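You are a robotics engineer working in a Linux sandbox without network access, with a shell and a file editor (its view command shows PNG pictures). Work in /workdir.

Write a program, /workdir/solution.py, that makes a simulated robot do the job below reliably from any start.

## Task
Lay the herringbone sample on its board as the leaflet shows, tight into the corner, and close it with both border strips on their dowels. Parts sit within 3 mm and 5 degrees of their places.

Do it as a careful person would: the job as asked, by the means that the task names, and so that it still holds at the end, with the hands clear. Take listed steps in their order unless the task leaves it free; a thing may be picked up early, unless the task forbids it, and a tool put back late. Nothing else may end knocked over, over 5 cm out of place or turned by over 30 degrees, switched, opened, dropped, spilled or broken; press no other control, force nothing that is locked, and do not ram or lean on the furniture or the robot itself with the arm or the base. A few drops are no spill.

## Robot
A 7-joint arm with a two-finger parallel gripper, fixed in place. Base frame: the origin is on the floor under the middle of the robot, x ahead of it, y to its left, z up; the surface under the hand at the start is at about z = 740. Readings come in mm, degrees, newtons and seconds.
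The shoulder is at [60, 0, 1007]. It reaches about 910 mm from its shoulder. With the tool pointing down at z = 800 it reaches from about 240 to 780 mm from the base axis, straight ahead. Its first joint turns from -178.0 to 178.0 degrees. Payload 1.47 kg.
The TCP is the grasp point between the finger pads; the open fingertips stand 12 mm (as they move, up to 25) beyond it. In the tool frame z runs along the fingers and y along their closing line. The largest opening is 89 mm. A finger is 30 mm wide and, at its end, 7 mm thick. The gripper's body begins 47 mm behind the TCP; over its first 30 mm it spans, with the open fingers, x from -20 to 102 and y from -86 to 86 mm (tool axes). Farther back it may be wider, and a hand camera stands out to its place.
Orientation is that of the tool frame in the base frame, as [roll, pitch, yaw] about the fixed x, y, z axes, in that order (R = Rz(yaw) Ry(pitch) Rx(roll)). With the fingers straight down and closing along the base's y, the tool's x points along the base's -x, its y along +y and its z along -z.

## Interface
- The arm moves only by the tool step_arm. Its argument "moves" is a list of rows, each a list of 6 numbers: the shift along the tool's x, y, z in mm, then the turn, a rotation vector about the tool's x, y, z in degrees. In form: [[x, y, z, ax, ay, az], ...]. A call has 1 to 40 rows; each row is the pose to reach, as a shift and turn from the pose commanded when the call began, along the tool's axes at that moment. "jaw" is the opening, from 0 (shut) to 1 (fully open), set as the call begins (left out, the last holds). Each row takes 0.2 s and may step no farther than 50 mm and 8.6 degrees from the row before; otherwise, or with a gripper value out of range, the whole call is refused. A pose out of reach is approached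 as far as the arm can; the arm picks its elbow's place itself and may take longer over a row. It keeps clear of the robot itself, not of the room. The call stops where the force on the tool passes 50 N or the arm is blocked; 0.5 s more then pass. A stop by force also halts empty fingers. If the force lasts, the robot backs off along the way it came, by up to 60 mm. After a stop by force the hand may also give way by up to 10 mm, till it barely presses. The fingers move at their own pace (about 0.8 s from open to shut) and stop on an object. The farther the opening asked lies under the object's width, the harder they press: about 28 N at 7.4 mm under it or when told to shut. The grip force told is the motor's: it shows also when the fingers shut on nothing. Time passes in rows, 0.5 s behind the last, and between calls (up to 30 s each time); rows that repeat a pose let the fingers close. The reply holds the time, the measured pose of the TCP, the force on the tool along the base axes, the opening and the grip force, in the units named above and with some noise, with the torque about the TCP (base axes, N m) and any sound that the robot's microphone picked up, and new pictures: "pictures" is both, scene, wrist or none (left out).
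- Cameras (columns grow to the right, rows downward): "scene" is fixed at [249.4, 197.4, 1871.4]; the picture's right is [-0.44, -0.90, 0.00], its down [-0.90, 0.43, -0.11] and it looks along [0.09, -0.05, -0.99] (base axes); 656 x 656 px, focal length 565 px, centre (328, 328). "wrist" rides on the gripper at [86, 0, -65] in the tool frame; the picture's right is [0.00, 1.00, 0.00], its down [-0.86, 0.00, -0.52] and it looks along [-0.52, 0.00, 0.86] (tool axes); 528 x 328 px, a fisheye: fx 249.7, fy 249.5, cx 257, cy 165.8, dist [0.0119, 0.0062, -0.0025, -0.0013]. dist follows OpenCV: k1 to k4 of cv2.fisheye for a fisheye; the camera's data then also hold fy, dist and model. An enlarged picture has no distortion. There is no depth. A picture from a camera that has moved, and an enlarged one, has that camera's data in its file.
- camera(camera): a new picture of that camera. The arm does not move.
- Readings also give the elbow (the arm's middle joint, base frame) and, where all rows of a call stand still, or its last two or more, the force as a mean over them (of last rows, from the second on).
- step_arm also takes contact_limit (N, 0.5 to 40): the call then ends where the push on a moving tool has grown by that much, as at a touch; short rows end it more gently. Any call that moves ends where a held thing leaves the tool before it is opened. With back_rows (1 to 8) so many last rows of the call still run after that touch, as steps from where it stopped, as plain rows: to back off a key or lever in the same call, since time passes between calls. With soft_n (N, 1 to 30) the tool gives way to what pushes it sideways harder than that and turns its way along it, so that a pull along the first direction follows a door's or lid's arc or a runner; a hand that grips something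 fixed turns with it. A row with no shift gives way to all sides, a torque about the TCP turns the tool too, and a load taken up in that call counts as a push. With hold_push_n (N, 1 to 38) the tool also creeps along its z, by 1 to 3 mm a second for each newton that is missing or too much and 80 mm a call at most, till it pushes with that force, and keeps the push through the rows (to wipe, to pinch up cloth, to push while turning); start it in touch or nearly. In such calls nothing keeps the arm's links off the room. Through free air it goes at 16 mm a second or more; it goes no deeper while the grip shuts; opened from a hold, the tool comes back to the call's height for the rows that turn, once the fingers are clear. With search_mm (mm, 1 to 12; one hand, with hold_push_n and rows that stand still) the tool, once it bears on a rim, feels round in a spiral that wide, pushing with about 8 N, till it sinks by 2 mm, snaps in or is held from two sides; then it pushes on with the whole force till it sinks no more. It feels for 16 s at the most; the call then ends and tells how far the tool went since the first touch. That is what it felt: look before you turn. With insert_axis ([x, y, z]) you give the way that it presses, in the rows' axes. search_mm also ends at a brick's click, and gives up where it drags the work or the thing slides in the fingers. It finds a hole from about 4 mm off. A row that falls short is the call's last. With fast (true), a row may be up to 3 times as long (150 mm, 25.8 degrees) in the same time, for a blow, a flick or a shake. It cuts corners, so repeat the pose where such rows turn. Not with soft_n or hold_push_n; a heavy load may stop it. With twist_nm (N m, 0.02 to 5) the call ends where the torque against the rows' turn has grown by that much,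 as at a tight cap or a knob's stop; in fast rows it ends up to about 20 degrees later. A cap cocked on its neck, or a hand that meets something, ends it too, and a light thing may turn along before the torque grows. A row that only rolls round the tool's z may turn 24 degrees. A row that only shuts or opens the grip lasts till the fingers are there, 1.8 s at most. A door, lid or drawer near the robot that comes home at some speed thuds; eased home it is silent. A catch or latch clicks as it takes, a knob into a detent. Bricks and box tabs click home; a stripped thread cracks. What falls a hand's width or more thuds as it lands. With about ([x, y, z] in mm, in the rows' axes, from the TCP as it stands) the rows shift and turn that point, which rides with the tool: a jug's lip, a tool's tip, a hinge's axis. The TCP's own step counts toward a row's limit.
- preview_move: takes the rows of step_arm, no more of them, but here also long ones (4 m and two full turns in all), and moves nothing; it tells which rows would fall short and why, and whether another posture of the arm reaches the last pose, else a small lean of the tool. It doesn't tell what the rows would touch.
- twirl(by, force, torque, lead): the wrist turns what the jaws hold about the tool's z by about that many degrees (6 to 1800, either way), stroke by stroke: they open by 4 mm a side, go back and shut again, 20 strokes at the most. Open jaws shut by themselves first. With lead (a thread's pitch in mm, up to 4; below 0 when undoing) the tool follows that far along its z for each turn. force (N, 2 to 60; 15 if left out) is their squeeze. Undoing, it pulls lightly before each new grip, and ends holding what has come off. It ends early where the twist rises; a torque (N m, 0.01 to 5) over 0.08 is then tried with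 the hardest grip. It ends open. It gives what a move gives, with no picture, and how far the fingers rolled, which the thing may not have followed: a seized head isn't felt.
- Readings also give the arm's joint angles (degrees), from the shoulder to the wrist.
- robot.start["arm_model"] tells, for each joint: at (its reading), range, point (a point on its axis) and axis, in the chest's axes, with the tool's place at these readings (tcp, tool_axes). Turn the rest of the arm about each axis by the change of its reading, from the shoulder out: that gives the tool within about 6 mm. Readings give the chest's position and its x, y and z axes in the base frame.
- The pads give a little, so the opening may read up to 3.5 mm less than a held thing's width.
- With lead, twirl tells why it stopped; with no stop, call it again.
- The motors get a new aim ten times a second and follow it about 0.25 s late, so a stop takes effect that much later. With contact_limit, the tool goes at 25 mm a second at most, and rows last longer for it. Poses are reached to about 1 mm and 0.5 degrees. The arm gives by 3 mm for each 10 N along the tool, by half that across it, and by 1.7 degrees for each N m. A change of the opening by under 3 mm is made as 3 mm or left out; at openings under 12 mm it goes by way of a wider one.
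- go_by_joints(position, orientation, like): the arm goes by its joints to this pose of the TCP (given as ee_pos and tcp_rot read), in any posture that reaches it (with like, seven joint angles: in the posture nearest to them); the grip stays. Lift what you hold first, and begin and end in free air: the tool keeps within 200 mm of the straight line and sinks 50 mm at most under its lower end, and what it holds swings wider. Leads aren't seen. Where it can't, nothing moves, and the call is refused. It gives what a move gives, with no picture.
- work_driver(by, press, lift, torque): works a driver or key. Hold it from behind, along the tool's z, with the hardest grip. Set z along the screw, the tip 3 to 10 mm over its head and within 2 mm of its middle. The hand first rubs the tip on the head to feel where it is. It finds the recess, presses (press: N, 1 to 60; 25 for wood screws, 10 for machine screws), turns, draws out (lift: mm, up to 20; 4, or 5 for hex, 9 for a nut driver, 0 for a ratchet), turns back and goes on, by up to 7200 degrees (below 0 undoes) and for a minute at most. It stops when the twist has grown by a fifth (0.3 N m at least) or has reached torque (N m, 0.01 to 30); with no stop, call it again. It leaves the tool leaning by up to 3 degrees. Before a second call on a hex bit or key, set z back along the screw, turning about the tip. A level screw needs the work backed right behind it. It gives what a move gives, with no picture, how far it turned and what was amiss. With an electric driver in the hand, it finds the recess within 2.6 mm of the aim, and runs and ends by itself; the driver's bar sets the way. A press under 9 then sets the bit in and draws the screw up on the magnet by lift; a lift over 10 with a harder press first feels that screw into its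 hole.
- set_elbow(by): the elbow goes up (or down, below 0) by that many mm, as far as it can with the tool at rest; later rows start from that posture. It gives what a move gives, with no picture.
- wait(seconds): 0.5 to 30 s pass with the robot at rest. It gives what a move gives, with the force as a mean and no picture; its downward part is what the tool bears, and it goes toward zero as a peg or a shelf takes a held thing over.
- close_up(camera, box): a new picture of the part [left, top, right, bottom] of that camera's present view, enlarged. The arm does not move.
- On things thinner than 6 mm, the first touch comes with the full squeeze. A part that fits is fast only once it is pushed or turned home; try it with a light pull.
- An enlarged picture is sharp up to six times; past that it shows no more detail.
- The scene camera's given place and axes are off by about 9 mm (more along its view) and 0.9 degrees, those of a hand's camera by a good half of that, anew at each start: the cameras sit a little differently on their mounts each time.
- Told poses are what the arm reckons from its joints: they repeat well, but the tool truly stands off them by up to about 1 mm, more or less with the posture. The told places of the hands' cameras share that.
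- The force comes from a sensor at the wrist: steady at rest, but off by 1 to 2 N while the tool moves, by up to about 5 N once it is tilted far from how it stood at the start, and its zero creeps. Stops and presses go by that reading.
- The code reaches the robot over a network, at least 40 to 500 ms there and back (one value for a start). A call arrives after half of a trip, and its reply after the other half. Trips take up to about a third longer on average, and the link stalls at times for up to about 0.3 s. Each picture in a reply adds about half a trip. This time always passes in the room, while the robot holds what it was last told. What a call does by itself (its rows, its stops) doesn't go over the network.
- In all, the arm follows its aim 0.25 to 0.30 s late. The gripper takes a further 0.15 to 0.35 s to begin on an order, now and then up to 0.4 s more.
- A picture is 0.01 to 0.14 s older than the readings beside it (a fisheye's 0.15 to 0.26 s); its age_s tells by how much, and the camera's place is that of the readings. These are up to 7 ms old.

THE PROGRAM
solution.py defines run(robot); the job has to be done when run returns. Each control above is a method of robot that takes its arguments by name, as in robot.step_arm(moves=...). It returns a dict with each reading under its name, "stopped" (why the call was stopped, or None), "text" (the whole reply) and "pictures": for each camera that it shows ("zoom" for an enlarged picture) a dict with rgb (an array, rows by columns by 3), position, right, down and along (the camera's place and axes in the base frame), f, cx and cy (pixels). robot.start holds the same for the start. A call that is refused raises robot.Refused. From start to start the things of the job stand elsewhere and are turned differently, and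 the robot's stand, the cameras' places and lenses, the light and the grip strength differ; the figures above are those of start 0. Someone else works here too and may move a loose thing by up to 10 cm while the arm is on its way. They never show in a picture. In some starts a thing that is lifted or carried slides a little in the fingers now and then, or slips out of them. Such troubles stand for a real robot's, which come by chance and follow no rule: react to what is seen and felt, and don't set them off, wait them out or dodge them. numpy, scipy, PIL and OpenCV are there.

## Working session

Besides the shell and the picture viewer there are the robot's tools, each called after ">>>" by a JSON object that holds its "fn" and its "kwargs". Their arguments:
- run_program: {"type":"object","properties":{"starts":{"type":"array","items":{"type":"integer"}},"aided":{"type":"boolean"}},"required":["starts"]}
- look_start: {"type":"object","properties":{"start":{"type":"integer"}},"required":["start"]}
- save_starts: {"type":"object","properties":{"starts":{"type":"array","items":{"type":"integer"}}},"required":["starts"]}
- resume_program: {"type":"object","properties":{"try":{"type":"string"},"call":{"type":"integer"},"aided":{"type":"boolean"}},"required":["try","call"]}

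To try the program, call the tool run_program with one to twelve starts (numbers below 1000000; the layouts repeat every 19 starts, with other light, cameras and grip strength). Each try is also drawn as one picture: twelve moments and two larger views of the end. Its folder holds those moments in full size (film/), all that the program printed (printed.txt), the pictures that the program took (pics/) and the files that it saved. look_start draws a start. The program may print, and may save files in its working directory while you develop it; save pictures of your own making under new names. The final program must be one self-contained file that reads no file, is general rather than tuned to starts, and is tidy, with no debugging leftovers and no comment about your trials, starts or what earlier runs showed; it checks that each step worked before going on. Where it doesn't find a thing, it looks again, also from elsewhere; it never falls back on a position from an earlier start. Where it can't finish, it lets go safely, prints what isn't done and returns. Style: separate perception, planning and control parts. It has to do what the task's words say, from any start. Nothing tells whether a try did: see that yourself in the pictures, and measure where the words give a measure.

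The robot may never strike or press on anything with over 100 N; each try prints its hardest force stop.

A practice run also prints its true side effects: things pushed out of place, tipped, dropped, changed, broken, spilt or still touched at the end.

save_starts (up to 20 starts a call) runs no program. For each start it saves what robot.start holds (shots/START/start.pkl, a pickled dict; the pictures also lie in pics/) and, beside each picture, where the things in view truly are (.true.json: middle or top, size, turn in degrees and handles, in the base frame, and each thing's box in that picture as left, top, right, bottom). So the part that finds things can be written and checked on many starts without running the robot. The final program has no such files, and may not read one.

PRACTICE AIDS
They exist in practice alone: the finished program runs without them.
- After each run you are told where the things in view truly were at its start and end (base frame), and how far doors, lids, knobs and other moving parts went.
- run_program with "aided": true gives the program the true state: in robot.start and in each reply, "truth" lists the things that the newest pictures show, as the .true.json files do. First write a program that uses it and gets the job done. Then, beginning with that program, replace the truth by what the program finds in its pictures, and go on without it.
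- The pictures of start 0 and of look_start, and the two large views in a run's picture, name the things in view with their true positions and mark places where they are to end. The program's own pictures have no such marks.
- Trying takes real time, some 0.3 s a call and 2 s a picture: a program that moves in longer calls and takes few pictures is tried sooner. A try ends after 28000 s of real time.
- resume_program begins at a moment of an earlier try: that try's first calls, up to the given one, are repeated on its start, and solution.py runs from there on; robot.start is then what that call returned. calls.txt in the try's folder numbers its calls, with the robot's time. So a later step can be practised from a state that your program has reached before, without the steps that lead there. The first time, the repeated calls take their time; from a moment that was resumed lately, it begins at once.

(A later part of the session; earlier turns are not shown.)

View /workdir/v/show.png

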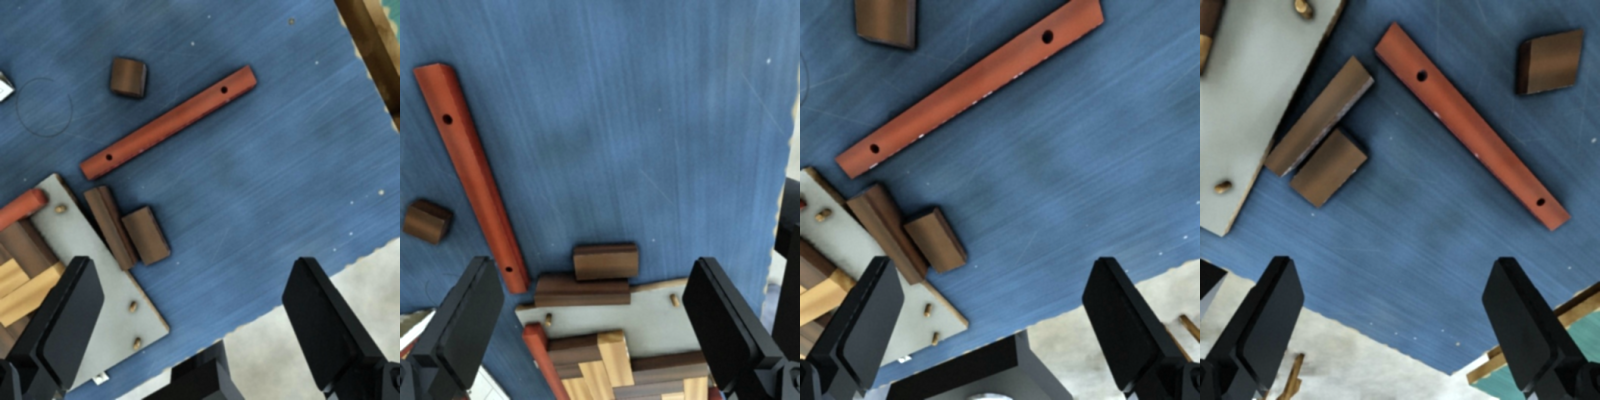

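```bash
cd /workdir && ls && cat build.sh && wc -l src/*.py && cat src/a_geometry.py
```

```text
__pycache__
base.py
build.sh
cal.pkl
calls.py
col.py
dev.py
geo.py
geo2.py
geo3.py
geo_p.pkl
pics
runs
s016.pkl
shots
solution.py
src
start0
t1.py
t2.py
t_board.py
t_ident.py
t_plan.py
t_show.py
v
#!/bin/bash
cd /workdir
if [ "$1" = final ]; then cat src/[a-e]_*.py > solution.py; else cat src/[a-e]_*.py src/z_dev.py > solution.py; fi
python3 -m py_compile solution.py && wc -l solution.py
  320 src/a_geometry.py
  587 src/b_perception.py
  319 src/c_planning.py
   96 src/d_control.py
  342 src/e_job.py
   34 src/z_dev.py
 1698 total
"""Lay the herringbone sample on its board and close it with the two border strips.

Sections: geometry, the kit, perception, planning, control, the job.
Lengths are in mm and angles in degrees; poses are 4x4 matrices, in the base frame unless named otherwise.
"""
import contextlib
import functools
import itertools
from collections import Counter
from dataclasses import dataclass

import cv2
import numpy as np
from scipy.spatial.transform import Rotation


# ======================================================================================
# Geometry
# ======================================================================================

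CORNER_SIGNS = np.array(list(itertools.product((-1.0, 1.0), repeat=3)))
FAR = 90.0
inverse = np.linalg.inv


def frame(position=(0, 0, 0), axes=np.eye(3)):
    pose = np.eye(4)
    pose[:3, :3], pose[:3, 3] = axes, position
    return pose


def shift(x=0.0, y=0.0, z=0.0):
    return frame((x, y, z))


def turn(x=0.0, y=0.0, z=0.0):
    """The turn by a rotation vector."""
    return frame(axes=Rotation.from_rotvec((x, y, z), degrees=True).as_matrix())


def motion(six):
    """The pose that a shift and a rotation vector stand for."""
    return shift(*six[:3]) @ turn(*six[3:])


def six_of(pose):
    return np.r_[pose[:3, 3], Rotation.from_matrix(pose[:3, :3]).as_rotvec(degrees=True)]


def between(start, end, share):
    return start @ motion(six_of(inverse(start) @ end) * share)


def raised(pose, height):
    return shift(z=height) @ pose


def place(pose, points):
    return np.asarray(points, float) @ pose[:3, :3].T + pose[:3, 3]


def heading(vector):
    return np.degrees(np.arctan2(vector[1], vector[0]))


def wrap(angle, period=360.0):
    return (angle + period / 2) % period - period / 2


def tilt_of(pose):
    """How far the z axis of a pose is from the vertical, up or down."""
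    return np.degrees(np.arccos(min(abs(pose[2, 2]), 1.0)))


@dataclass(eq=False)
class Box:
    pose: np.ndarray
    size: np.ndarray

    @staticmethod
    def spanning(x, y, z):
        limits = np.array([x, y, z], float)
        return Box(frame(limits.mean(1)), np.abs(limits[:, 1] - limits[:, 0]))

    @property
    def centre(self):
        return self.pose[:3, 3]

    def moved(self, pose):
        return Box(pose @ self.pose, self.size)

    def corners(self, margin=0.0):
        return place(self.pose, CORNER_SIGNS * np.maximum(self.size / 2 + margin, 0))

    def hides(self, eye, points):
        """Which of the points lie behind this box as seen from the eye."""
        to_box = inverse(self.pose)
        origin = place(to_box, eye)
        rays = place(to_box, points) - origin + 1e-9
        limits = (np.array([[-0.5], [0.5]]) * (self.size - 0.6) - origin)[:, None] / rays
        enter, leave = limits.min(0).max(1), limits.max(0).min(1)
        return (enter < leave) & (enter < 1) & (leave > 0)


def moved(boxes, pose):
    return [box.moved(pose) for box in boxes]


def lowest(boxes):
    return min(box.corners()[:, 2].min() for box in boxes)


def clearance(boxes, others):
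    """The smallest gap between two sets of boxes (separating axes), up to FAR; negative where they overlap."""
    if not boxes or not others:
        return FAR
    a, b = (np.array([box.pose for box in group]) for group in (boxes, others))
    half_a, half_b = (np.array([box.size / 2 for box in group]) for group in (boxes, others))
    offset = b[None, :, :3, 3] - a[:, None, :3, 3]
    rough = np.linalg.norm(offset, axis=2) - np.linalg.norm(half_a, axis=1)[:, None] - np.linalg.norm(half_b, axis=1)
    i, j = np.nonzero(rough < FAR)
    if not len(i):
        return FAR
    axes_a, axes_b = a[i, :3, :3].transpose(0, 2, 1), b[j, :3, :3].transpose(0, 2, 1)
    crossed = np.cross(axes_a[:, :, None], axes_b[:, None]).reshape(-1, 9, 3)
    axes = np.concatenate([axes_a, axes_b, crossed], 1)
    axes = axes / np.maximum(np.linalg.norm(axes, axis=2, keepdims=True), 1e-6)
    gaps = np.abs(axes @ offset[i, j][:, :, None])
    gaps -= np.abs(axes @ a[i, :3, :3]) @ half_a[i][:, :, None] + np.abs(axes @ b[j, :3, :3]) @ half_b[j][:, :, None]
    return min(FAR, np.where(np.linalg.norm(axes, axis=2) > 0.5, gaps[..., 0], -np.inf).max(1).min())


# ======================================================================================
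# The kit and the hand
#
# Board frame: the origin is the fences' inner corner on the board's top, x runs along the left
# fence (down the leaflet's plan), y along the far fence (to the plan's right), z is up.
# ======================================================================================

TABLE_Z = 740.0
CELL = 40.0
THICKNESS = 19.0
EASED_EDGE = 0.2
FIELD = 240.5
PLATE_THICKNESS = 12.0
STRIP_LENGTH, STRIP_WIDTH = 264.0, 24.0
HOLE_OFFSET, HOLE_RADIUS = 90.0, 4.3
DOWEL_HEIGHT = 15.0


@dataclass(frozen=True)
class Kind:
    """A sort of part, with its measures as it lies."""
    wood: str
    length: float
    width: float = CELL
    height: float = THICKNESS

    @property
    def size(self):
        return np.array([self.length, self.width, self.height])

    @property
    def symmetry(self):
        """The smallest turn about the vertical that leaves such a part as it was."""
        return 90 if self.length == self.width else 180

    @property
    def flat(self):
        return Kind(self.wood, *sorted(self.size, reverse=True))

    @property
    def stances(self):
        """The part lying flat, on its side and, if it is short enough to stand so, on its end."""
        length, width, height = self.flat.size
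        sizes = [(length, width, height), (length, height, width)] + [(width, height, length)] * int(length == 2 * CELL)
        return [Kind(self.wood, *size) for size in sizes]

    def __str__(self):
        if self.wood == 'cherry':
            return 'border strip'
        return '%s %s block' % (('square', 'short', 'long')[round(self.flat.length / CELL) - 1], self.wood)


STRIP = Kind('cherry', STRIP_LENGTH, STRIP_WIDTH)


@dataclass(eq=False)
class Slot:
    """The place of one part, in the board frame."""
    name: str
    kind: Kind
    pose: np.ndarray


def block_slot(wood, cells, row, column):
    """Oak runs along the rows of the plan and walnut down its columns."""
    extent = np.array([1, cells] if wood == 'oak' else [cells, 1])
    centre = (np.array([row, column]) + extent / 2) * CELL
    kind = Kind(wood, cells * CELL)
    pose = shift(*centre, THICKNESS / 2) @ turn(z=90 if wood == 'oak' else 0)
    return Slot('%s at row %d, column %d' % (kind, row + 1, column + 1), kind, pose)


# The leaflet's steps 2 to 5 as (wood, cells, row, column), each ordered from the corner outward.
LEAFLET_STEPS = (
    (('oak', 3, 0, 0), ('walnut', 3, 1, 0), ('walnut', 1, 0, 3), ('oak', 3, 1, 1)),
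    (('oak', 1, 4, 0), ('walnut', 3, 2, 1), ('walnut', 2, 0, 4), ('oak', 3, 2, 2)),
    (('oak', 2, 5, 0), ('walnut', 3, 3, 2), ('walnut', 3, 0, 5), ('oak', 3, 3, 3)),
    (('walnut', 2, 4, 3), ('oak', 2, 4, 4), ('walnut', 1, 5, 4), ('oak', 1, 5, 5)),
)
BLOCK_SLOTS = [block_slot(*entry) for step in LEAFLET_STEPS for entry in step]
STRIP_SLOTS = [
    Slot('near border strip', STRIP, shift(252.8, 132.3, THICKNESS / 2) @ turn(z=90)),
    Slot('right border strip', STRIP, shift(108.2, 252.8, THICKNESS / 2)),
]
SLOTS = BLOCK_SLOTS + STRIP_SLOTS
KIT = [slot.kind for slot in SLOTS]
DOWEL_PLACES = [place(slot.pose, (side * HOLE_OFFSET, 0, 0))[:2] for slot in STRIP_SLOTS for side in (-1, 1)]

PLATE = Box.spanning((-30, FIELD + 30), (-30, FIELD + 30), (-PLATE_THICKNESS, 0))
FENCES = [Box.spanning((-STRIP_WIDTH, 0), (-STRIP_WIDTH, FIELD), (0, THICKNESS)),
          Box.spanning((0, FIELD + STRIP_WIDTH), (-STRIP_WIDTH, 0), (0, THICKNESS))]
DOWELS = [Box.spanning((x - 4, x + 4), (y - 4, y + 4), (0, DOWEL_HEIGHT)) for x, y in DOWEL_PLACES]
TABS = [Box.spanning(x, (FIELD / 2 - 12, FIELD / 2 + 12), (-PLATE_THICKNESS, -4))
        for x in ((-51, -30), (FIELD + 30, FIELD + 51))]

# Leaflet frame: the origin is the middle of its lower edge and x points from its face to its back.
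LEAFLET_WIDTH = 420.0
LEAFLET_BOXES = [Box.spanning((0, 150), (-215, 215), (0, 305)).moved(turn(y=27)),
                 Box.spanning((120, 260), (-215, 215), (0, 200))]

SHOULDER = np.array([60.0, 0.0, 1007.0])
COLUMN = Box.spanning((-100, 125), (-70, 70), (600, 1080))

MAX_OPENING = 89.0
FINGER_HALF_WIDTH = 15.0
CAMERA_IN_TOOL = frame((86, 0, -65)) @ turn(y=-31.1) @ turn(z=90)
FISHEYE_FOCAL, FISHEYE_CENTRE, FISHEYE_SIZE = 249.7, np.array([257.0, 165.8]), np.array([528, 328])


def fingertip(opening):
    """How far the fingertips stand beyond the TCP; they swing on an arc."""
    return float(np.interp(opening, (0, 18, 27, 40, 53, 71, 89), (24.4, 25.3, 25.0, 24.1, 22.6, 18.5, 12.4)))


def finger_boxes(opening):
    """Both fingers in the tool frame: the thin plate, the rib on its back and the knuckle."""
    tip, inner = fingertip(opening), opening / 2
    pieces = ((FINGER_HALF_WIDTH, 6.8, (tip - 40, tip)), (8.5, 13.6, (tip - 40, tip - 7.5)),
              (13.5, 17.0, (-47, tip - 37)))
    return [Box.spanning((-half, half), (side * inner, side * (inner + thickness)), z)
            for half, thickness, z in pieces for side in (-1, 1)]


def palm_boxes(opening):
    """The gripper's links and the face of its body, in the tool frame."""
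    span = 54 + 0.37 * opening
    return [Box.spanning((-9, 9), (side * opening / 2, side * span), (-80, fingertip(opening) - 52))
            for side in (-1, 1)] + [Box.spanning((-28, 28), (-53, 53), (-62, -47))]


BODY_BOXES = [Box.spanning((-40, 40), (-55, 55), (-300, -62)),
              Box.spanning((-57, -30), (-25, 25), (-119, -79)),
              Box.spanning((35, 109), (-22, 22), (-125, -60))]


def hand_boxes(opening):
    return finger_boxes(opening) + palm_boxes(opening) + BODY_BOXES


@dataclass(eq=False)
class Part:
    """A block or strip and where it was last seen; slot is set once it has been laid."""
    kind: Kind
    pose: np.ndarray
    slot: Slot = None

    @property
    def box(self):
        return Box(self.pose, self.kind.size)


class World:
    """What is known of the table."""

    def __init__(self, board):
        self.board = board
        self.leaflet = None
        self.parts = []
        self.spread = None

    def missing(self):
        """The kinds of the parts whose places aren't known."""
        return list((Counter(KIT) - Counter(part.kind.flat for part in self.parts)).elements())

    def loose(self):
        return [part for part in self.parts if part.slot is None]

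    def open_slots(self):
        return [slot for slot in SLOTS if all(part.slot is not slot for part in self.parts)]

    def board_boxes(self):
        return moved([PLATE] + FENCES + DOWELS + TABS, self.board)

    def leaflet_boxes(self):
        return [] if self.leaflet is None else moved(LEAFLET_BOXES, self.leaflet)

    def part_boxes(self, without=None):
        return [part.box for part in self.parts if part is not without]

    def obstacles(self, without=None):
        return self.board_boxes() + self.part_boxes(without)

    def tall_things(self):
        return self.leaflet_boxes() + [COLUMN]

    def top(self, without=None):
        """The height of the highest part or fence."""
        return max(box.corners()[:, 2].max() for box in self.obstacles(without))
```

```bash
cd /workdir && sed -n 1,420p src/b_perception.py
```

```text
# ======================================================================================
# Perception
# ======================================================================================

class Camera:
    """What is learnt about the wrist camera: how it sits on its mount, and its colour cast."""

    def __init__(self):
        self.mount = np.eye(4)
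        self.white = np.ones(3)

    def tones(self, rgb):
        """Colours, with the cast removed, as warmth (red over blue), redness (red over green) and lightness."""
        red, green, blue = np.moveaxis(np.log(rgb / self.white.astype(np.float32) + 4), -1, 0)
        return np.stack([red - blue, red - green, green], -1)


class View:
    """One enlarged, undistorted picture of the wrist camera."""

    def __init__(self, picture, camera, masked):
        self.camera = camera
        self.focal = picture['f']
        self.centre = np.array([picture['cx'], picture['cy']]) - 0.5
        axes = np.column_stack([picture['right'], picture['down'], picture['along']])
        self.told = frame(picture['position'], Rotation.from_matrix(axes).as_matrix())
        rgb = cv2.GaussianBlur(np.asarray(picture['rgb'], np.float32), (0, 0), 0.8)
        self.rgb = rgb * np.float32(70 / max(rgb.mean(), 1.0))
        self.brightness = cv2.GaussianBlur(self.rgb.mean(2), (0, 0), 12)
        self.open_area = 1 - self.outline(masked, 2.5)

    @property
    def pose(self):
        return self.told @ self.camera.mount

    @property
    def eye(self):
        return self.pose[:3, 3]

    def project(self, points, pose=None):
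        """The pixels of points, and how many pixels a millimetre spans there."""
        pose = self.pose if pose is None else pose
        local = (points - pose[:3, 3]) @ pose[:3, :3]
        scale = self.focal / np.maximum(local[..., 2], 1.0)
        return local[..., :2] * scale[..., None] + self.centre, scale

    def outline(self, boxes, margin=0.0):
        """A mask of the pixels that the boxes cover."""
        mask = np.zeros(self.rgb.shape[:2], np.float32)
        for box in boxes:
            pixels = np.clip(self.project(box.corners(margin))[0], -3e4, 3e4)
            cv2.fillConvexPoly(mask, cv2.convexHull(np.round(pixels).astype(np.int32)), 1.0)
        return mask

    def sees(self, points, occluders=()):
        seen = sample(self.open_area, self.project(points)[0]) > 0.99
        for box in occluders:
            seen &= ~box.hides(self.eye, points)
        return seen

    def tones(self):
        return self.camera.tones(self.rgb)

    def colours(self, points, occluders=()):
        """The colours of those points that are in sight."""
        return sample(self.rgb, self.project(points[self.sees(points, occluders)])[0])

    def contrast(self, pixels, normals, step):
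        """The colour step across an edge at these pixels, as a share of the brightness around them."""
        ahead, behind = sample(self.rgb, pixels + normals * step), sample(self.rgb, pixels - normals * step)
        return np.linalg.norm(ahead - behind, axis=-1) / (2 * sample(self.brightness, pixels) + 60)


def sample(image, pixels):
    """The image's values at any array of pixel places; zero outside."""
    flat = np.asarray(pixels, np.float32).reshape(-1, 2)
    rows = np.pad(flat, ((0, 1024 - len(flat) % 1024), (0, 0))).reshape(-1, 1024, 2)
    values = cv2.remap(image, rows, None, cv2.INTER_LINEAR).reshape((-1,) + image.shape[2:])
    return values[:len(flat)].reshape(pixels.shape[:-1] + image.shape[2:])


# ---------------------------------------------------------------- fitting models to edges

@dataclass
class Edges:
    """Points on a model's edges, with the edge's direction and number and the way across the side face to its twin.

    The edges at the foot of a side face have the number -1.
    """
    points: np.ndarray
    tangents: np.ndarray
    side: np.ndarray
    to_twin: np.ndarray

    @staticmethod
    def of_prism(corners, top, height, spacing):
        """The upper and lower rims of an upright prism whose corners are listed anticlockwise."""
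        rows = []
        for number, (start, end) in enumerate(zip(corners, corners[1:] + corners[:1])):
            start, way = np.r_[start, top], np.r_[np.subtract(end, start), 0]
            length = np.linalg.norm(way)
            for distance in np.linspace(2.5, length - 2.5, max(int(length / spacing), 8)):
                point = start + way * distance / length
                rows += [(point, way / length, number, (0, 0, -height)),
                         (point - (0, 0, height), way / length, -1, (0, 0, height))]
        return Edges(*map(np.array, zip(*rows)))

    def __add__(self, other):
        return Edges(*(np.concatenate(pair) for pair in zip(vars(self).values(), vars(other).values())))

    def __getitem__(self, chosen):
        return Edges(*(values[chosen] for values in vars(self).values()))

    def in_picture(self, view, pose):
        """The points' pixels, the edges' unit normals there and the pixels per millimetre."""
        pixels, scale = view.project(place(pose, self.points))
        along = view.project(place(pose, self.points + 0.5 * self.tangents))[0] - pixels
        normals = along[:, ::-1] * (1, -1) / (np.linalg.norm(along, axis=1, keepdims=True) + 1e-9)
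        return pixels, normals, scale

    def in_sight(self, view, pose, occluders, reach=0.0):
        """The points that show, without those whose twin shows within reach and could be mistaken for them."""
        upper = self.side >= 0
        pixels, normals, scale = self.in_picture(view, pose)
        apart = np.abs(((view.project(place(pose, self.points + self.to_twin))[0] - pixels) * normals).sum(1)) / scale
        feet = self.points + self.to_twin * upper[:, None]
        facing = (np.cross(self.tangents, (0, 0, 1)) * (place(inverse(pose), view.eye) - feet)).sum(1) > 0
        face_shows = facing & (apart > 0.7) & view.sees(place(pose, feet), occluders)
        return self[view.sees(place(pose, self.points), occluders) & np.where(face_shows, apart > reach + 1, upper)]


def rectangle(x, y):
    return [(x[0], y[0]), (x[1], y[0]), (x[1], y[1]), (x[0], y[1])]


@functools.lru_cache(maxsize=None)
def part_edges(kind):
    """A part's rims and a strip's holes; the odd sides tell where it lies along its length."""
    x, y, z = kind.size / 2 - (EASED_EDGE, EASED_EDGE, 0)
    edges = Edges.of_prism(rectangle((-x, x), (-y, y)), z, kind.height, 4.0)
    if kind != STRIP:
        return edges
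    angles = np.tile(np.linspace(0, 2 * np.pi, 20, endpoint=False), 2)
    radial = np.column_stack([np.cos(angles), np.sin(angles), 0 * angles])
    rims = HOLE_RADIUS * radial + np.repeat([(-HOLE_OFFSET, 0, z), (HOLE_OFFSET, 0, z)], 20, axis=0)
    return edges + Edges(rims, np.cross((0, 0, 1), radial), np.repeat((5, 7), 20), 0 * rims)


def board_edges():
    out, far, limits = -STRIP_WIDTH, FIELD + STRIP_WIDTH, (-30, FIELD + 30)
    fences = [(out, out), (far, out), (far, 0), (0, 0), (0, FIELD), (out, FIELD)]
    return (Edges.of_prism(fences, THICKNESS, THICKNESS, 5.0)
            + Edges.of_prism(rectangle(limits, limits), 0, PLATE_THICKNESS, 5.0))


@dataclass
class Matches:
    """Model points together with the picture edges found for them."""
    view: View
    points: np.ndarray
    side: np.ndarray
    pixels: np.ndarray
    normals: np.ndarray
    scale: np.ndarray
    sides_sought: np.ndarray

    def misfit(self, pose, camera_pose=None):
        """How far, in mm, each point lies from its edge with the model at this pose."""
        pixels = self.view.project(place(pose, self.points), camera_pose)[0]
        return ((pixels - self.pixels) * self.normals).sum(1) / self.scale


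def align_in_picture(view, pixels, normals, scale):
    """Edge pixels, shifted by up to 18 mm and scaled by up to 6 %, so that they lie best on the picture's edges."""
    steps = np.arange(-18, 18.1, 1.5) * scale
    offsets = np.array(list(itertools.product(steps, steps)))
    middle = pixels.mean(0)
    trials = np.concatenate([middle + (pixels - middle) * zoom + offsets[:, None]
                             for zoom in np.arange(0.94, 1.061, 0.015)])
    contrast = view.contrast(trials[:, ::3], normals[::3], 1.5 * scale)
    return trials[np.minimum(contrast, 0.3).mean(1).argmax()]


def match_edges(view, edges, pose, reach, occluders=(), roughly_placed=False):
    """Looks for the clearest edge within reach of each visible model point."""
    edges = edges.in_sight(view, pose, occluders, 0.0 if roughly_placed else reach)
    pixels, normals, scale = edges.in_picture(view, pose)
    if roughly_placed:
        pixels = align_in_picture(view, pixels, normals, np.median(scale))
    steps = np.linspace(-1, 1, 33) * np.maximum(reach * scale, 2.0)[:, None]
    lines = pixels[:, None] + steps[..., None] * normals[:, None]
    inside = (sample(view.open_area, lines[:, [0, -1]] + 2 * normals[:, None] * [[-1], [1]]) > 0.99).all(1)
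    strength = np.mean([view.contrast(lines + aside * normals[:, None, ::-1] * (1, -1), normals[:, None], 0.8)
                        for aside in (-1.5, 0, 1.5)], axis=0)
    best, peak = strength.argmax(1), strength.max(1, initial=0)
    near_peak = np.abs(steps - steps[np.arange(len(best)), best][:, None]) < 2
    weights = np.maximum(strength - 0.7 * peak[:, None], 0) * near_peak + 1e-9
    found = pixels + normals * ((weights * steps).sum(1) / weights.sum(1))[:, None]
    good = inside & (best > 0) & (best < 32) & (peak > 0.025)
    return Matches(view, edges.points[good], edges.side[good], found[good], normals[good], scale[good],
                   edges.side[inside])


@dataclass
class Fit:
    """A fitted pose, and for each upper edge of the model how many points were in sight and how many lie on an edge."""
    pose: np.ndarray
    sought: np.ndarray
    hits: np.ndarray

    @staticmethod
    def of(matches, pose):
        on_edge = [m.side[np.abs(m.misfit(pose)) < np.maximum(0.9, 0.9 / m.scale)] for m in matches]
        return Fit(pose, *(np.bincount(np.concatenate([[-1]] + sides) + 1, minlength=9)[1:]
                           for sides in ([m.sides_sought for m in matches], on_edge)))

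    @property
    def support(self):
        return self.hits.sum() / max(self.sought.sum(), 20)

    @property
    def firm(self):
        """Whether the pose is pinned down both ways, with no side in sight that lacks its edge."""
        in_sight = self.sought >= 5
        return (in_sight[0::2].any() and in_sight[1::2].any() and self.support > 0.6
                and (self.hits >= 0.4 * self.sought)[in_sight].all())


def solve(misfit, unknowns, tolerance):
    """Robust least squares for unknowns that are expected to be of about size one."""
    identity = np.eye(len(unknowns))
    for _ in range(5):
        errors = misfit(unknowns)
        slopes = np.column_stack([misfit(unknowns + 1e-3 * axis) - errors for axis in identity]) / 1e-3
        weighted = slopes.T / (1 + (errors / tolerance) ** 2)
        unknowns = unknowns - np.linalg.solve(weighted @ slopes + 0.3 * identity, weighted @ errors + 0.3 * unknowns)
    return unknowns


def fit_edges(views, edges, pose, freedom, reaches, occluders=()):
    """Moves a model onto the pictures' edges; freedom is the spread allowed along and about its own axes."""
    def posed(unknowns):
        return pose @ motion(unknowns * freedom)

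    unknowns = np.zeros(6)
    for reach in reaches:
        matches = [match_edges(view, edges, posed(unknowns), reach, occluders) for view in views]
        unknowns = solve(lambda trial: np.concatenate([m.misfit(posed(trial)) for m in matches]), unknowns, reach / 4)
    return Fit.of([match_edges(view, edges, posed(unknowns), 1.5, occluders) for view in views], posed(unknowns))


def refit(views, part, freedom, trials, occluders=()):
    """Fits a part from each of the trial motions in turn; the best firm fit, or None."""
    edges, best = part_edges(part.kind), None
    for trial in trials:
        fit = fit_edges(views, edges, part.pose @ motion(trial), freedom, (5.0, 3.0, 1.5), occluders)
        if fit.firm and (best is None or fit.support > best.support):
            best = fit
        if best is not None and best.support > 0.85:
            break
    return best


def trial_motions(**choices):
    """All combinations of the given shifts and turns, the smallest first."""
    axes = [choices.get(name, (0,)) for name in ('x', 'y', 'z', 'roll', 'pitch', 'yaw')]
    return sorted(itertools.product(*axes), key=np.linalg.norm)


ON_A_LEVEL = (5, 5, 0, 0, 0, 8)
IN_THE_HAND = (8, 0.5, 5, 0.5, 8, 0.5)
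ANY_WAY = (5, 5, 5, 8, 8, 8)
UNMOVED = trial_motions()
NUDGED = trial_motions(x=(0, -7, 7), y=(0, -7, 7), yaw=(0, -7, 7))
SLID = trial_motions(x=(0, -7, 7, -14, 14, -21, 21), z=(0, -6), pitch=(0, -9, 9, -18, 18))


# ---------------------------------------------------------------- maps of the table

class TableMap:
    """A grid over the table, and pictures laid onto it."""
    LOW, HIGH = np.array([100.0, -800.0]), np.array([1050.0, 800.0])

    def __init__(self, step):
        self.step = step
        self.columns, self.rows = ((self.HIGH - self.LOW) / step).astype(int)

    def points(self, z):
        x, y = np.meshgrid(np.arange(self.columns), np.arange(self.rows))
        return np.dstack([x * self.step + self.LOW[0], y * self.step + self.LOW[1], np.full(x.shape, z)])

    def lay(self, view, image, z):
        """The image as it falls on the level z."""
        return cv2.remap(image, view.project(self.points(z))[0].astype(np.float32), None, cv2.INTER_LINEAR)

    def weight(self, view, z, usable):
        """How much a view counts at each cell: most where it looks straight down."""
        rays = self.points(z) - view.eye
        return (self.lay(view, usable, z) > 0.99) * (rays[..., 2] ** 2 / (rays ** 2).sum(2)) ** 4

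    def blend(self, views, z):
        """The tones of all views on the level z, and which cells were seen."""
        weights = [self.weight(view, z, view.open_area) for view in views]
        total = sum(weights)
        tones = sum(self.lay(view, view.tones(), z) * weight[..., None] for view, weight in zip(views, weights))
        return tones / (total[..., None] + 1e-9), total > 1e-3

    def cover(self, boxes, margin):
        """A mask of the cells under the boxes."""
        mask = np.zeros((self.rows, self.columns), np.uint8)
        for box in boxes:
            cells = np.round((box.corners(margin)[:, :2] - self.LOW) / self.step).astype(np.int32)
            cv2.fillConvexPoly(mask, cv2.convexHull(cells), 1)
        return mask > 0

    def best_match(self, layers, radius, yaws, allowed=None):
        """Where a pattern fits best. Each layer is a map with its (x range, y range, weight) patches.

        Returns the score and the pattern's pose on the floor plan.
        """
        half = int(radius / self.step)
        grid = np.dstack(np.meshgrid(*[np.arange(-half, half + 1) * self.step] * 2))
        best = (-np.inf, None)
        for yaw in yaws:
            x, y = np.moveaxis(grid @ turn(z=yaw)[:2, :2], 2, 0)
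            score = 0
            for image, patches in layers:
                masks = [((x >= xs[0]) & (x <= xs[1]) & (y >= ys[0]) & (y <= ys[1]), w) for xs, ys, w in patches]
                kernel = sum(mask * w / max(mask.sum(), 1) for mask, w in masks)
                score = score + cv2.filter2D(image.astype(np.float32), -1, kernel, borderType=cv2.BORDER_CONSTANT)
            if allowed is not None:
                score = np.where(allowed, score, -np.inf)
            row, column = np.unravel_index(score.argmax(), score.shape)
            if score[row, column] > best[0]:
                best = (score[row, column], shift(*(self.LOW + self.step * np.array([column, row]))) @ turn(z=yaw))
        return best


def ramp(values, low, high):
    return np.clip((values - low) / (high - low), 0, 1)


# ---------------------------------------------------------------- the board and the leaflet

def find_board(views):
    """The board's rough pose, from its red corner around a plain field; None if it isn't in the pictures."""
    table = TableMap(3.0)
    tones, seen = table.blend(views, TABLE_Z + PLATE_THICKNESS + THICKNESS)
    red = ramp(tones[..., 1], 0.3, 0.55) * seen
    plain = ramp(-np.abs(tones[..., 0] - 0.05), -0.4, -0.25) * seen
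    near, far = -FIELD / 2, FIELD / 2
    fence, outside, whole = (near - 24, near), (near - 42, near - 28), (near - 24, far)
    layers = [(red, [(fence, whole, 0.3), (whole, fence, 0.3), (outside, whole, -0.15), (whole, outside, -0.15),
                     ((near + 14, far), (near + 14, far), -0.4)]),
              (plain, [((near + 20, far), (near + 20, far), 0.4)])]
    _, pose = table.best_match(layers, 235, np.arange(0, 360, 6))
    score, pose = table.best_match(layers, 235, heading(pose[:, 0]) + np.arange(-4, 4.1, 1))
    return pose @ shift(near, near, TABLE_Z + PLATE_THICKNESS) if score > 0.65 else None


def board_colour(views, board):
    """The colour of the bare grey field, which serves as the camera's white."""
    cells = place(board, [(x, y, 0) for x in range(40, 220, 10) for y in range(40, 220, 10)])
    colours = np.concatenate([view.colours(cells) for view in views])
    return np.median(colours / colours[:, 1:2], axis=0)


def calibrate(views, board, camera):
    """Fits the board's pose and the camera's seat on its mount to views from several sides.

    Sets the camera's mount and returns the board's fit.
    """
    def posed(unknowns):
        return (board @ motion(unknowns[:6] * (20, 20, 0, 0, 0, 3)), motion(unknowns[6:] * (4, 4, 6, 0.6, 0.6, 0.6)))

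    def misfit(unknowns):
        pose, mount = posed(unknowns)
        return np.concatenate([m.misfit(pose, m.view.told @ mount) for m in matches])

    edges, unknowns = board_edges(), np.zeros(12)
    pose, camera.mount = posed(unknowns)
    for number, (reach, tolerance) in enumerate(((3.0, 2.0), (3.0, 0.8), (2.0, 0.5), (1.5, 0.4), (1.2, 0.3))):
        matches = [match_edges(view, edges, pose, reach, moved(FENCES, pose), number == 0) for view in views]
        unknowns = solve(misfit, unknowns, tolerance)
        pose, camera.mount = posed(unknowns)
    return Fit.of(matches, pose)


def find_leaflet(views, board):
    """The pose of the leaflet that stands behind the board, from its lower edge; None if it isn't seen."""
    table = TableMap(3.0)
    tones, seen = table.blend(views, TABLE_Z)
    cloth = (1 - 2 * ramp(tones[..., 0], -0.35, -0.12)) * seen
    local = place(inverse(board), table.points(TABLE_Z))
    behind = (local[..., 0] < -45) & (local[..., 0] > -330) & (np.abs(local[..., 1] - FIELD / 2) < 300)
    half = LEAFLET_WIDTH / 2
    layers = [(cloth, [((-14, -2), (-half, half), 0.35), ((2, 14), (-half, half), -0.35),
                       ((0, 20), (half + 2, half + 30), 0.1), ((0, 20), (-half - 30, -half - 2), 0.1),
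                       ((2, 20), (half - 30, half - 2), -0.05), ((2, 20), (2 - half, 30 - half), -0.05)])]
    score, pose = table.best_match(layers, 250, heading(-board[:, 0]) + np.arange(-40, 40.1, 1.5), behind)
    return raised(pose, TABLE_Z) if score > 0.55 else None


# ---------------------------------------------------------------- parts

def best_views(views, box):
    """The two views that show a box most fully and from nearest."""
    worth = {view: view.sees(box.corners()).mean() / np.linalg.norm(view.eye - box.centre) for view in views}
    return sorted(views, key=worth.get, reverse=True)[:2]


def top_face(box):
    return place(box.pose, box.size * list(itertools.product(np.linspace(-0.42, 0.42, 9), (-0.3, 0, 0.3), [0.5])))


def wood_of(views, box):
    """Which wood the top of a box shows; None if it isn't wood all over, or is hidden."""
    x, y, z = box.size / 2 + (14, 14, 0)
```

```bash
cd /workdir && sed -n 420,600p src/b_perception.py
```

```text
    x, y, z = box.size / 2 + (14, 14, 0)
    around = place(box.pose, Edges.of_prism(rectangle((-x, x), (-y, y)), -z, 0, 8.0).points)
    for view in views:
        top, ground = (view.camera.tones(view.colours(points)) for points in (top_face(box), around))
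        if len(top) < 12:
            continue
        warmth, redness, lightness = np.median(top, axis=0)
        if np.mean(top[:, 0] > 0.12) < 0.8:
            return None
        if redness > 0.45:
            return 'cherry'
        cloth = ground[ground[:, 0] < -0.2, 2]
        paleness = lightness - np.median(cloth) - 0.4 if len(cloth) > 5 else 0.0
        return 'oak' if paleness + 3 * (warmth - 2 * redness - 0.03) > 0 else 'walnut'
    return None


def footprint_map(table, views, world):
    """Maps of what stands on the table: how surely a cell is under wood, and the tones of its top."""
    top = TABLE_Z + THICKNESS
    solid, tones, total = 0, 0, 1e-6
    for view in views:
        picture = view.tones()
        wooden = ramp(picture[..., 0], -0.1, 0.3)
        unknown = np.maximum(view.outline([PLATE.moved(world.board)]), 1 - view.open_area)
        levels = [table.lay(view, np.maximum(wooden, unknown), z) for z in (TABLE_Z + 3, top - 8)]
        weight = table.weight(view, top, view.open_area * (1 - view.outline(world.leaflet_boxes())))
        solid = solid + weight * np.min(levels + [table.lay(view, wooden, top)], axis=0)
        tones = tones + weight[..., None] * table.lay(view, picture, top)
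        total = total + weight
    return solid / total, tones / total[..., None]


def find_blobs(views, world, known):
    """The wooden things on the table that aren't among the known boxes, each as a level box."""
    table = TableMap(1.5)
    solid, tones = footprint_map(table, views, world)
    wood = (solid > 0.5) & ~table.cover([PLATE.moved(world.board)] + known, 1.5)
    red = cv2.medianBlur(tones[..., 1].astype(np.float32), 5) > 0.42
    blobs = []
    for mask in (wood & red, wood & ~red):
        mask = cv2.morphologyEx(mask.astype(np.uint8), cv2.MORPH_CLOSE, np.ones((3, 3)))
        mask = cv2.morphologyEx(mask, cv2.MORPH_OPEN, cv2.getStructuringElement(cv2.MORPH_ELLIPSE, (7, 7)))
        for contour in cv2.findContours(mask, cv2.RETR_EXTERNAL, cv2.CHAIN_APPROX_SIMPLE)[0]:
            centre, sides, angle = cv2.minAreaRect(contour)
            if cv2.contourArea(contour) * table.step ** 2 > 400:
                pose = shift(*(table.LOW + np.array(centre) * table.step), TABLE_Z + THICKNESS / 2)
                size = np.r_[np.sort(sides)[::-1] * table.step + 1, THICKNESS]
                blobs.append(Box(pose @ turn(z=angle + (0 if sides[0] > sides[1] else 90)), size))
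    return blobs


def identify(views, blob):
    """The part that a blob is, or None."""
    if not np.any([view.sees(blob.corners(5)) for view in views], axis=0).all():
        return None
    views = best_views(views, blob)
    wood = wood_of(views, blob)
    for kind in dict.fromkeys(KIT):
        if kind.wood == wood and (np.abs(blob.size - kind.size - 2) < (16, 11, 11)).all():
            fit = fit_edges(views, part_edges(kind), blob.pose, ON_A_LEVEL, (5.0, 3.0, 2.0))
            if fit.support > 0.45:
                return Part(kind, fit.pose)
    return None


def still_there(views, part):
    """Whether a part lies where it was last seen; out of sight it is taken to."""
    views = best_views(views, part.box)
    if not any(view.sees(top_face(part.box)).mean() > 0.8 for view in views):
        return True
    if wood_of(views, part.box) is None:
        return False
    fit = fit_edges(views, part_edges(part.kind), part.pose, ON_A_LEVEL, (3.0, 2.0))
    return part.slot is not None or (fit.support > 0.45 and np.linalg.norm(fit.pose[:3, 3] - part.box.centre) < 3.5)


def take_stock(views, world):
    """Forgets the parts that have left their places and adds those that lie free on the table."""
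    world.parts = [part for part in world.parts if still_there(views, part)]
    for blob in find_blobs(views, world, world.part_boxes()):
        part = identify(views, blob)
        if part is not None and part.kind in world.missing():
            world.parts.append(part)


# ---------------------------------------------------------------- a part that has fallen

def novelty(view, world):
    """Where a picture shows wood (1) or bare ground (-1) apart from the known things, and where it has new edges."""
    tones = view.tones()
    wooden = ramp(tones[..., 0], 0.0, 0.2)
    tops = moved(FENCES, world.board) + world.part_boxes()
    plate_rim = view.outline([PLATE.moved(world.board)], 1.0) - view.outline([lid_of(PLATE.moved(world.board))], -1.0)
    known = np.maximum(view.outline(tops + moved(DOWELS, world.board), 1.0), plate_rim)
    for box in tops:
        face = view.outline([lid_of(box)], -1.5) > 0
        if face.any():
            known[face] = 1 - ramp(np.abs(tones[face] - np.median(tones[face], axis=0)).sum(1), 0.4, 0.7)
    slopes = [cv2.Sobel(view.rgb, cv2.CV_32F, *order) for order in ((1, 0), (0, 1))]
    edges = ramp(np.linalg.norm(np.dstack(slopes), axis=2) / (2 * view.brightness + 60), 0.1, 0.35)
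    for box in tops + [PLATE.moved(world.board)]:
        for shape in (box, lid_of(box)):
            edges *= 1 - view.outline([shape], 1.8) + view.outline([shape], -1.8)
    return np.dstack([wooden * (1 - known) - (1 - wooden), edges]) * view.open_area[..., None]


def lid_of(box):
    """The top face of a box, as a box with no height."""
    return Box(box.pose @ shift(z=box.size[2] / 2), box.size * (1, 1, 0))


def search_part(views, world, kind, near):
    """Looks for a part around a point, however it has come to rest; the part, or None."""
    table = TableMap(1.5)
    ground = np.full((table.rows, table.columns), TABLE_Z, np.float32)
    for box in world.obstacles():
        ground = np.maximum(ground, table.cover([box], -2.0) * np.float32(box.corners()[:, 2].max()))
    maps = {view: novelty(view, world) for view in views}
    found = []
    for stance in kind.stances:
        for pose in likely_poses(maps, table, ground, stance, near):
            fit = fit_edges(views, part_edges(stance), pose, ANY_WAY, (5.0, 3.0, 2.0, 1.5), world.obstacles())
            merit = fit.support + pose_scores(maps, stance, fit.pose[None])[0]
            found.append((merit, fit.support, Part(stance, fit.pose)))
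    found.sort(key=lambda entry: -entry[0])
    trace('search', [(round(m, 2), round(s, 2), p.kind.height) for m, s, p in found])
    merit, support, part = found[0]
    return part if support > 0.5 and merit > 1.2 else None


def pose_scores(maps, kind, poses):
    """For each pose, how much of the part would cover new wood and how much of its rim new edges."""
    body = np.array(list(itertools.product(np.linspace(-1, 1, 5), (-1, 0, 1), (-1, 1)))) * (kind.size / 2 - 2)
    rim = part_edges(kind).points[part_edges(kind).side >= 0]
    points = np.r_[body, rim[np.linspace(0, len(rim) - 1, 26).astype(int)]]
    points = points @ poses[:, :3, :3].transpose(0, 2, 1) + poses[:, None, :3, 3]
    values = np.mean([sample(image, view.project(points)[0]) for view, image in maps.items()], axis=0)
    return values[:, :len(body), 0].mean(1) + values[:, len(body):, 1].mean(1)


def likely_poses(maps, table, ground, kind, near):
    """The best resting poses of a few swarms of guesses that are narrowed down step by step."""
    random = np.random.default_rng(0)
    underside = np.array(list(itertools.product(np.linspace(-1, 1, 13), np.linspace(-1, 1, 5), [-1]))) * kind.size / 2

    def resting(guesses):
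        poses = np.tile(np.eye(4), (len(guesses), 1, 1))
        poses[:, :3, :3] = Rotation.from_euler('ZYX', guesses[:, 2:5], degrees=True).as_matrix()
        poses[:, :2, 3] = guesses[:, :2]
        points = underside @ poses[:, :3, :3].transpose(0, 2, 1) + poses[:, None, :3, 3]
        below = sample(ground, (points[..., :2] - table.LOW) / table.step)
        poses[:, 2, 3] = (below - points[..., 2]).max(1) + np.maximum(guesses[:, 5], -2)
        return poses

    steepness = min(1.0, 70 / kind.length)
    spread = np.array([8, 8, 12 * steepness, 8 * steepness, 12, 3])
    blurred = [{view: cv2.GaussianBlur(image, (0, 0), blur) for view, image in maps.items()} for blur in (7, 4, 2, 1)]
    best = []
    for yaw in np.arange(0, 180, 45):
        guesses = random.uniform((*near[:2] - 110, yaw - 25, 0, 0, 0), (*near[:2] + 110, yaw + 25, 0, 0, 0), (3000, 6))
        for step in range(12):
            scores = pose_scores(blurred[step // 3], kind, resting(guesses)) - 0.005 * np.abs(guesses[:, 5])
            elite = guesses[np.argsort(-scores)[:30]]
            guesses = np.r_[elite, np.repeat(elite, 12, axis=0) + random.normal(size=(360, 6)) * spread * 0.82 ** step]
            guesses[:, 3:5] = np.clip(guesses[:, 3:5], -50, 50)
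        best.append(resting(elite[:1])[0])
    return best
```

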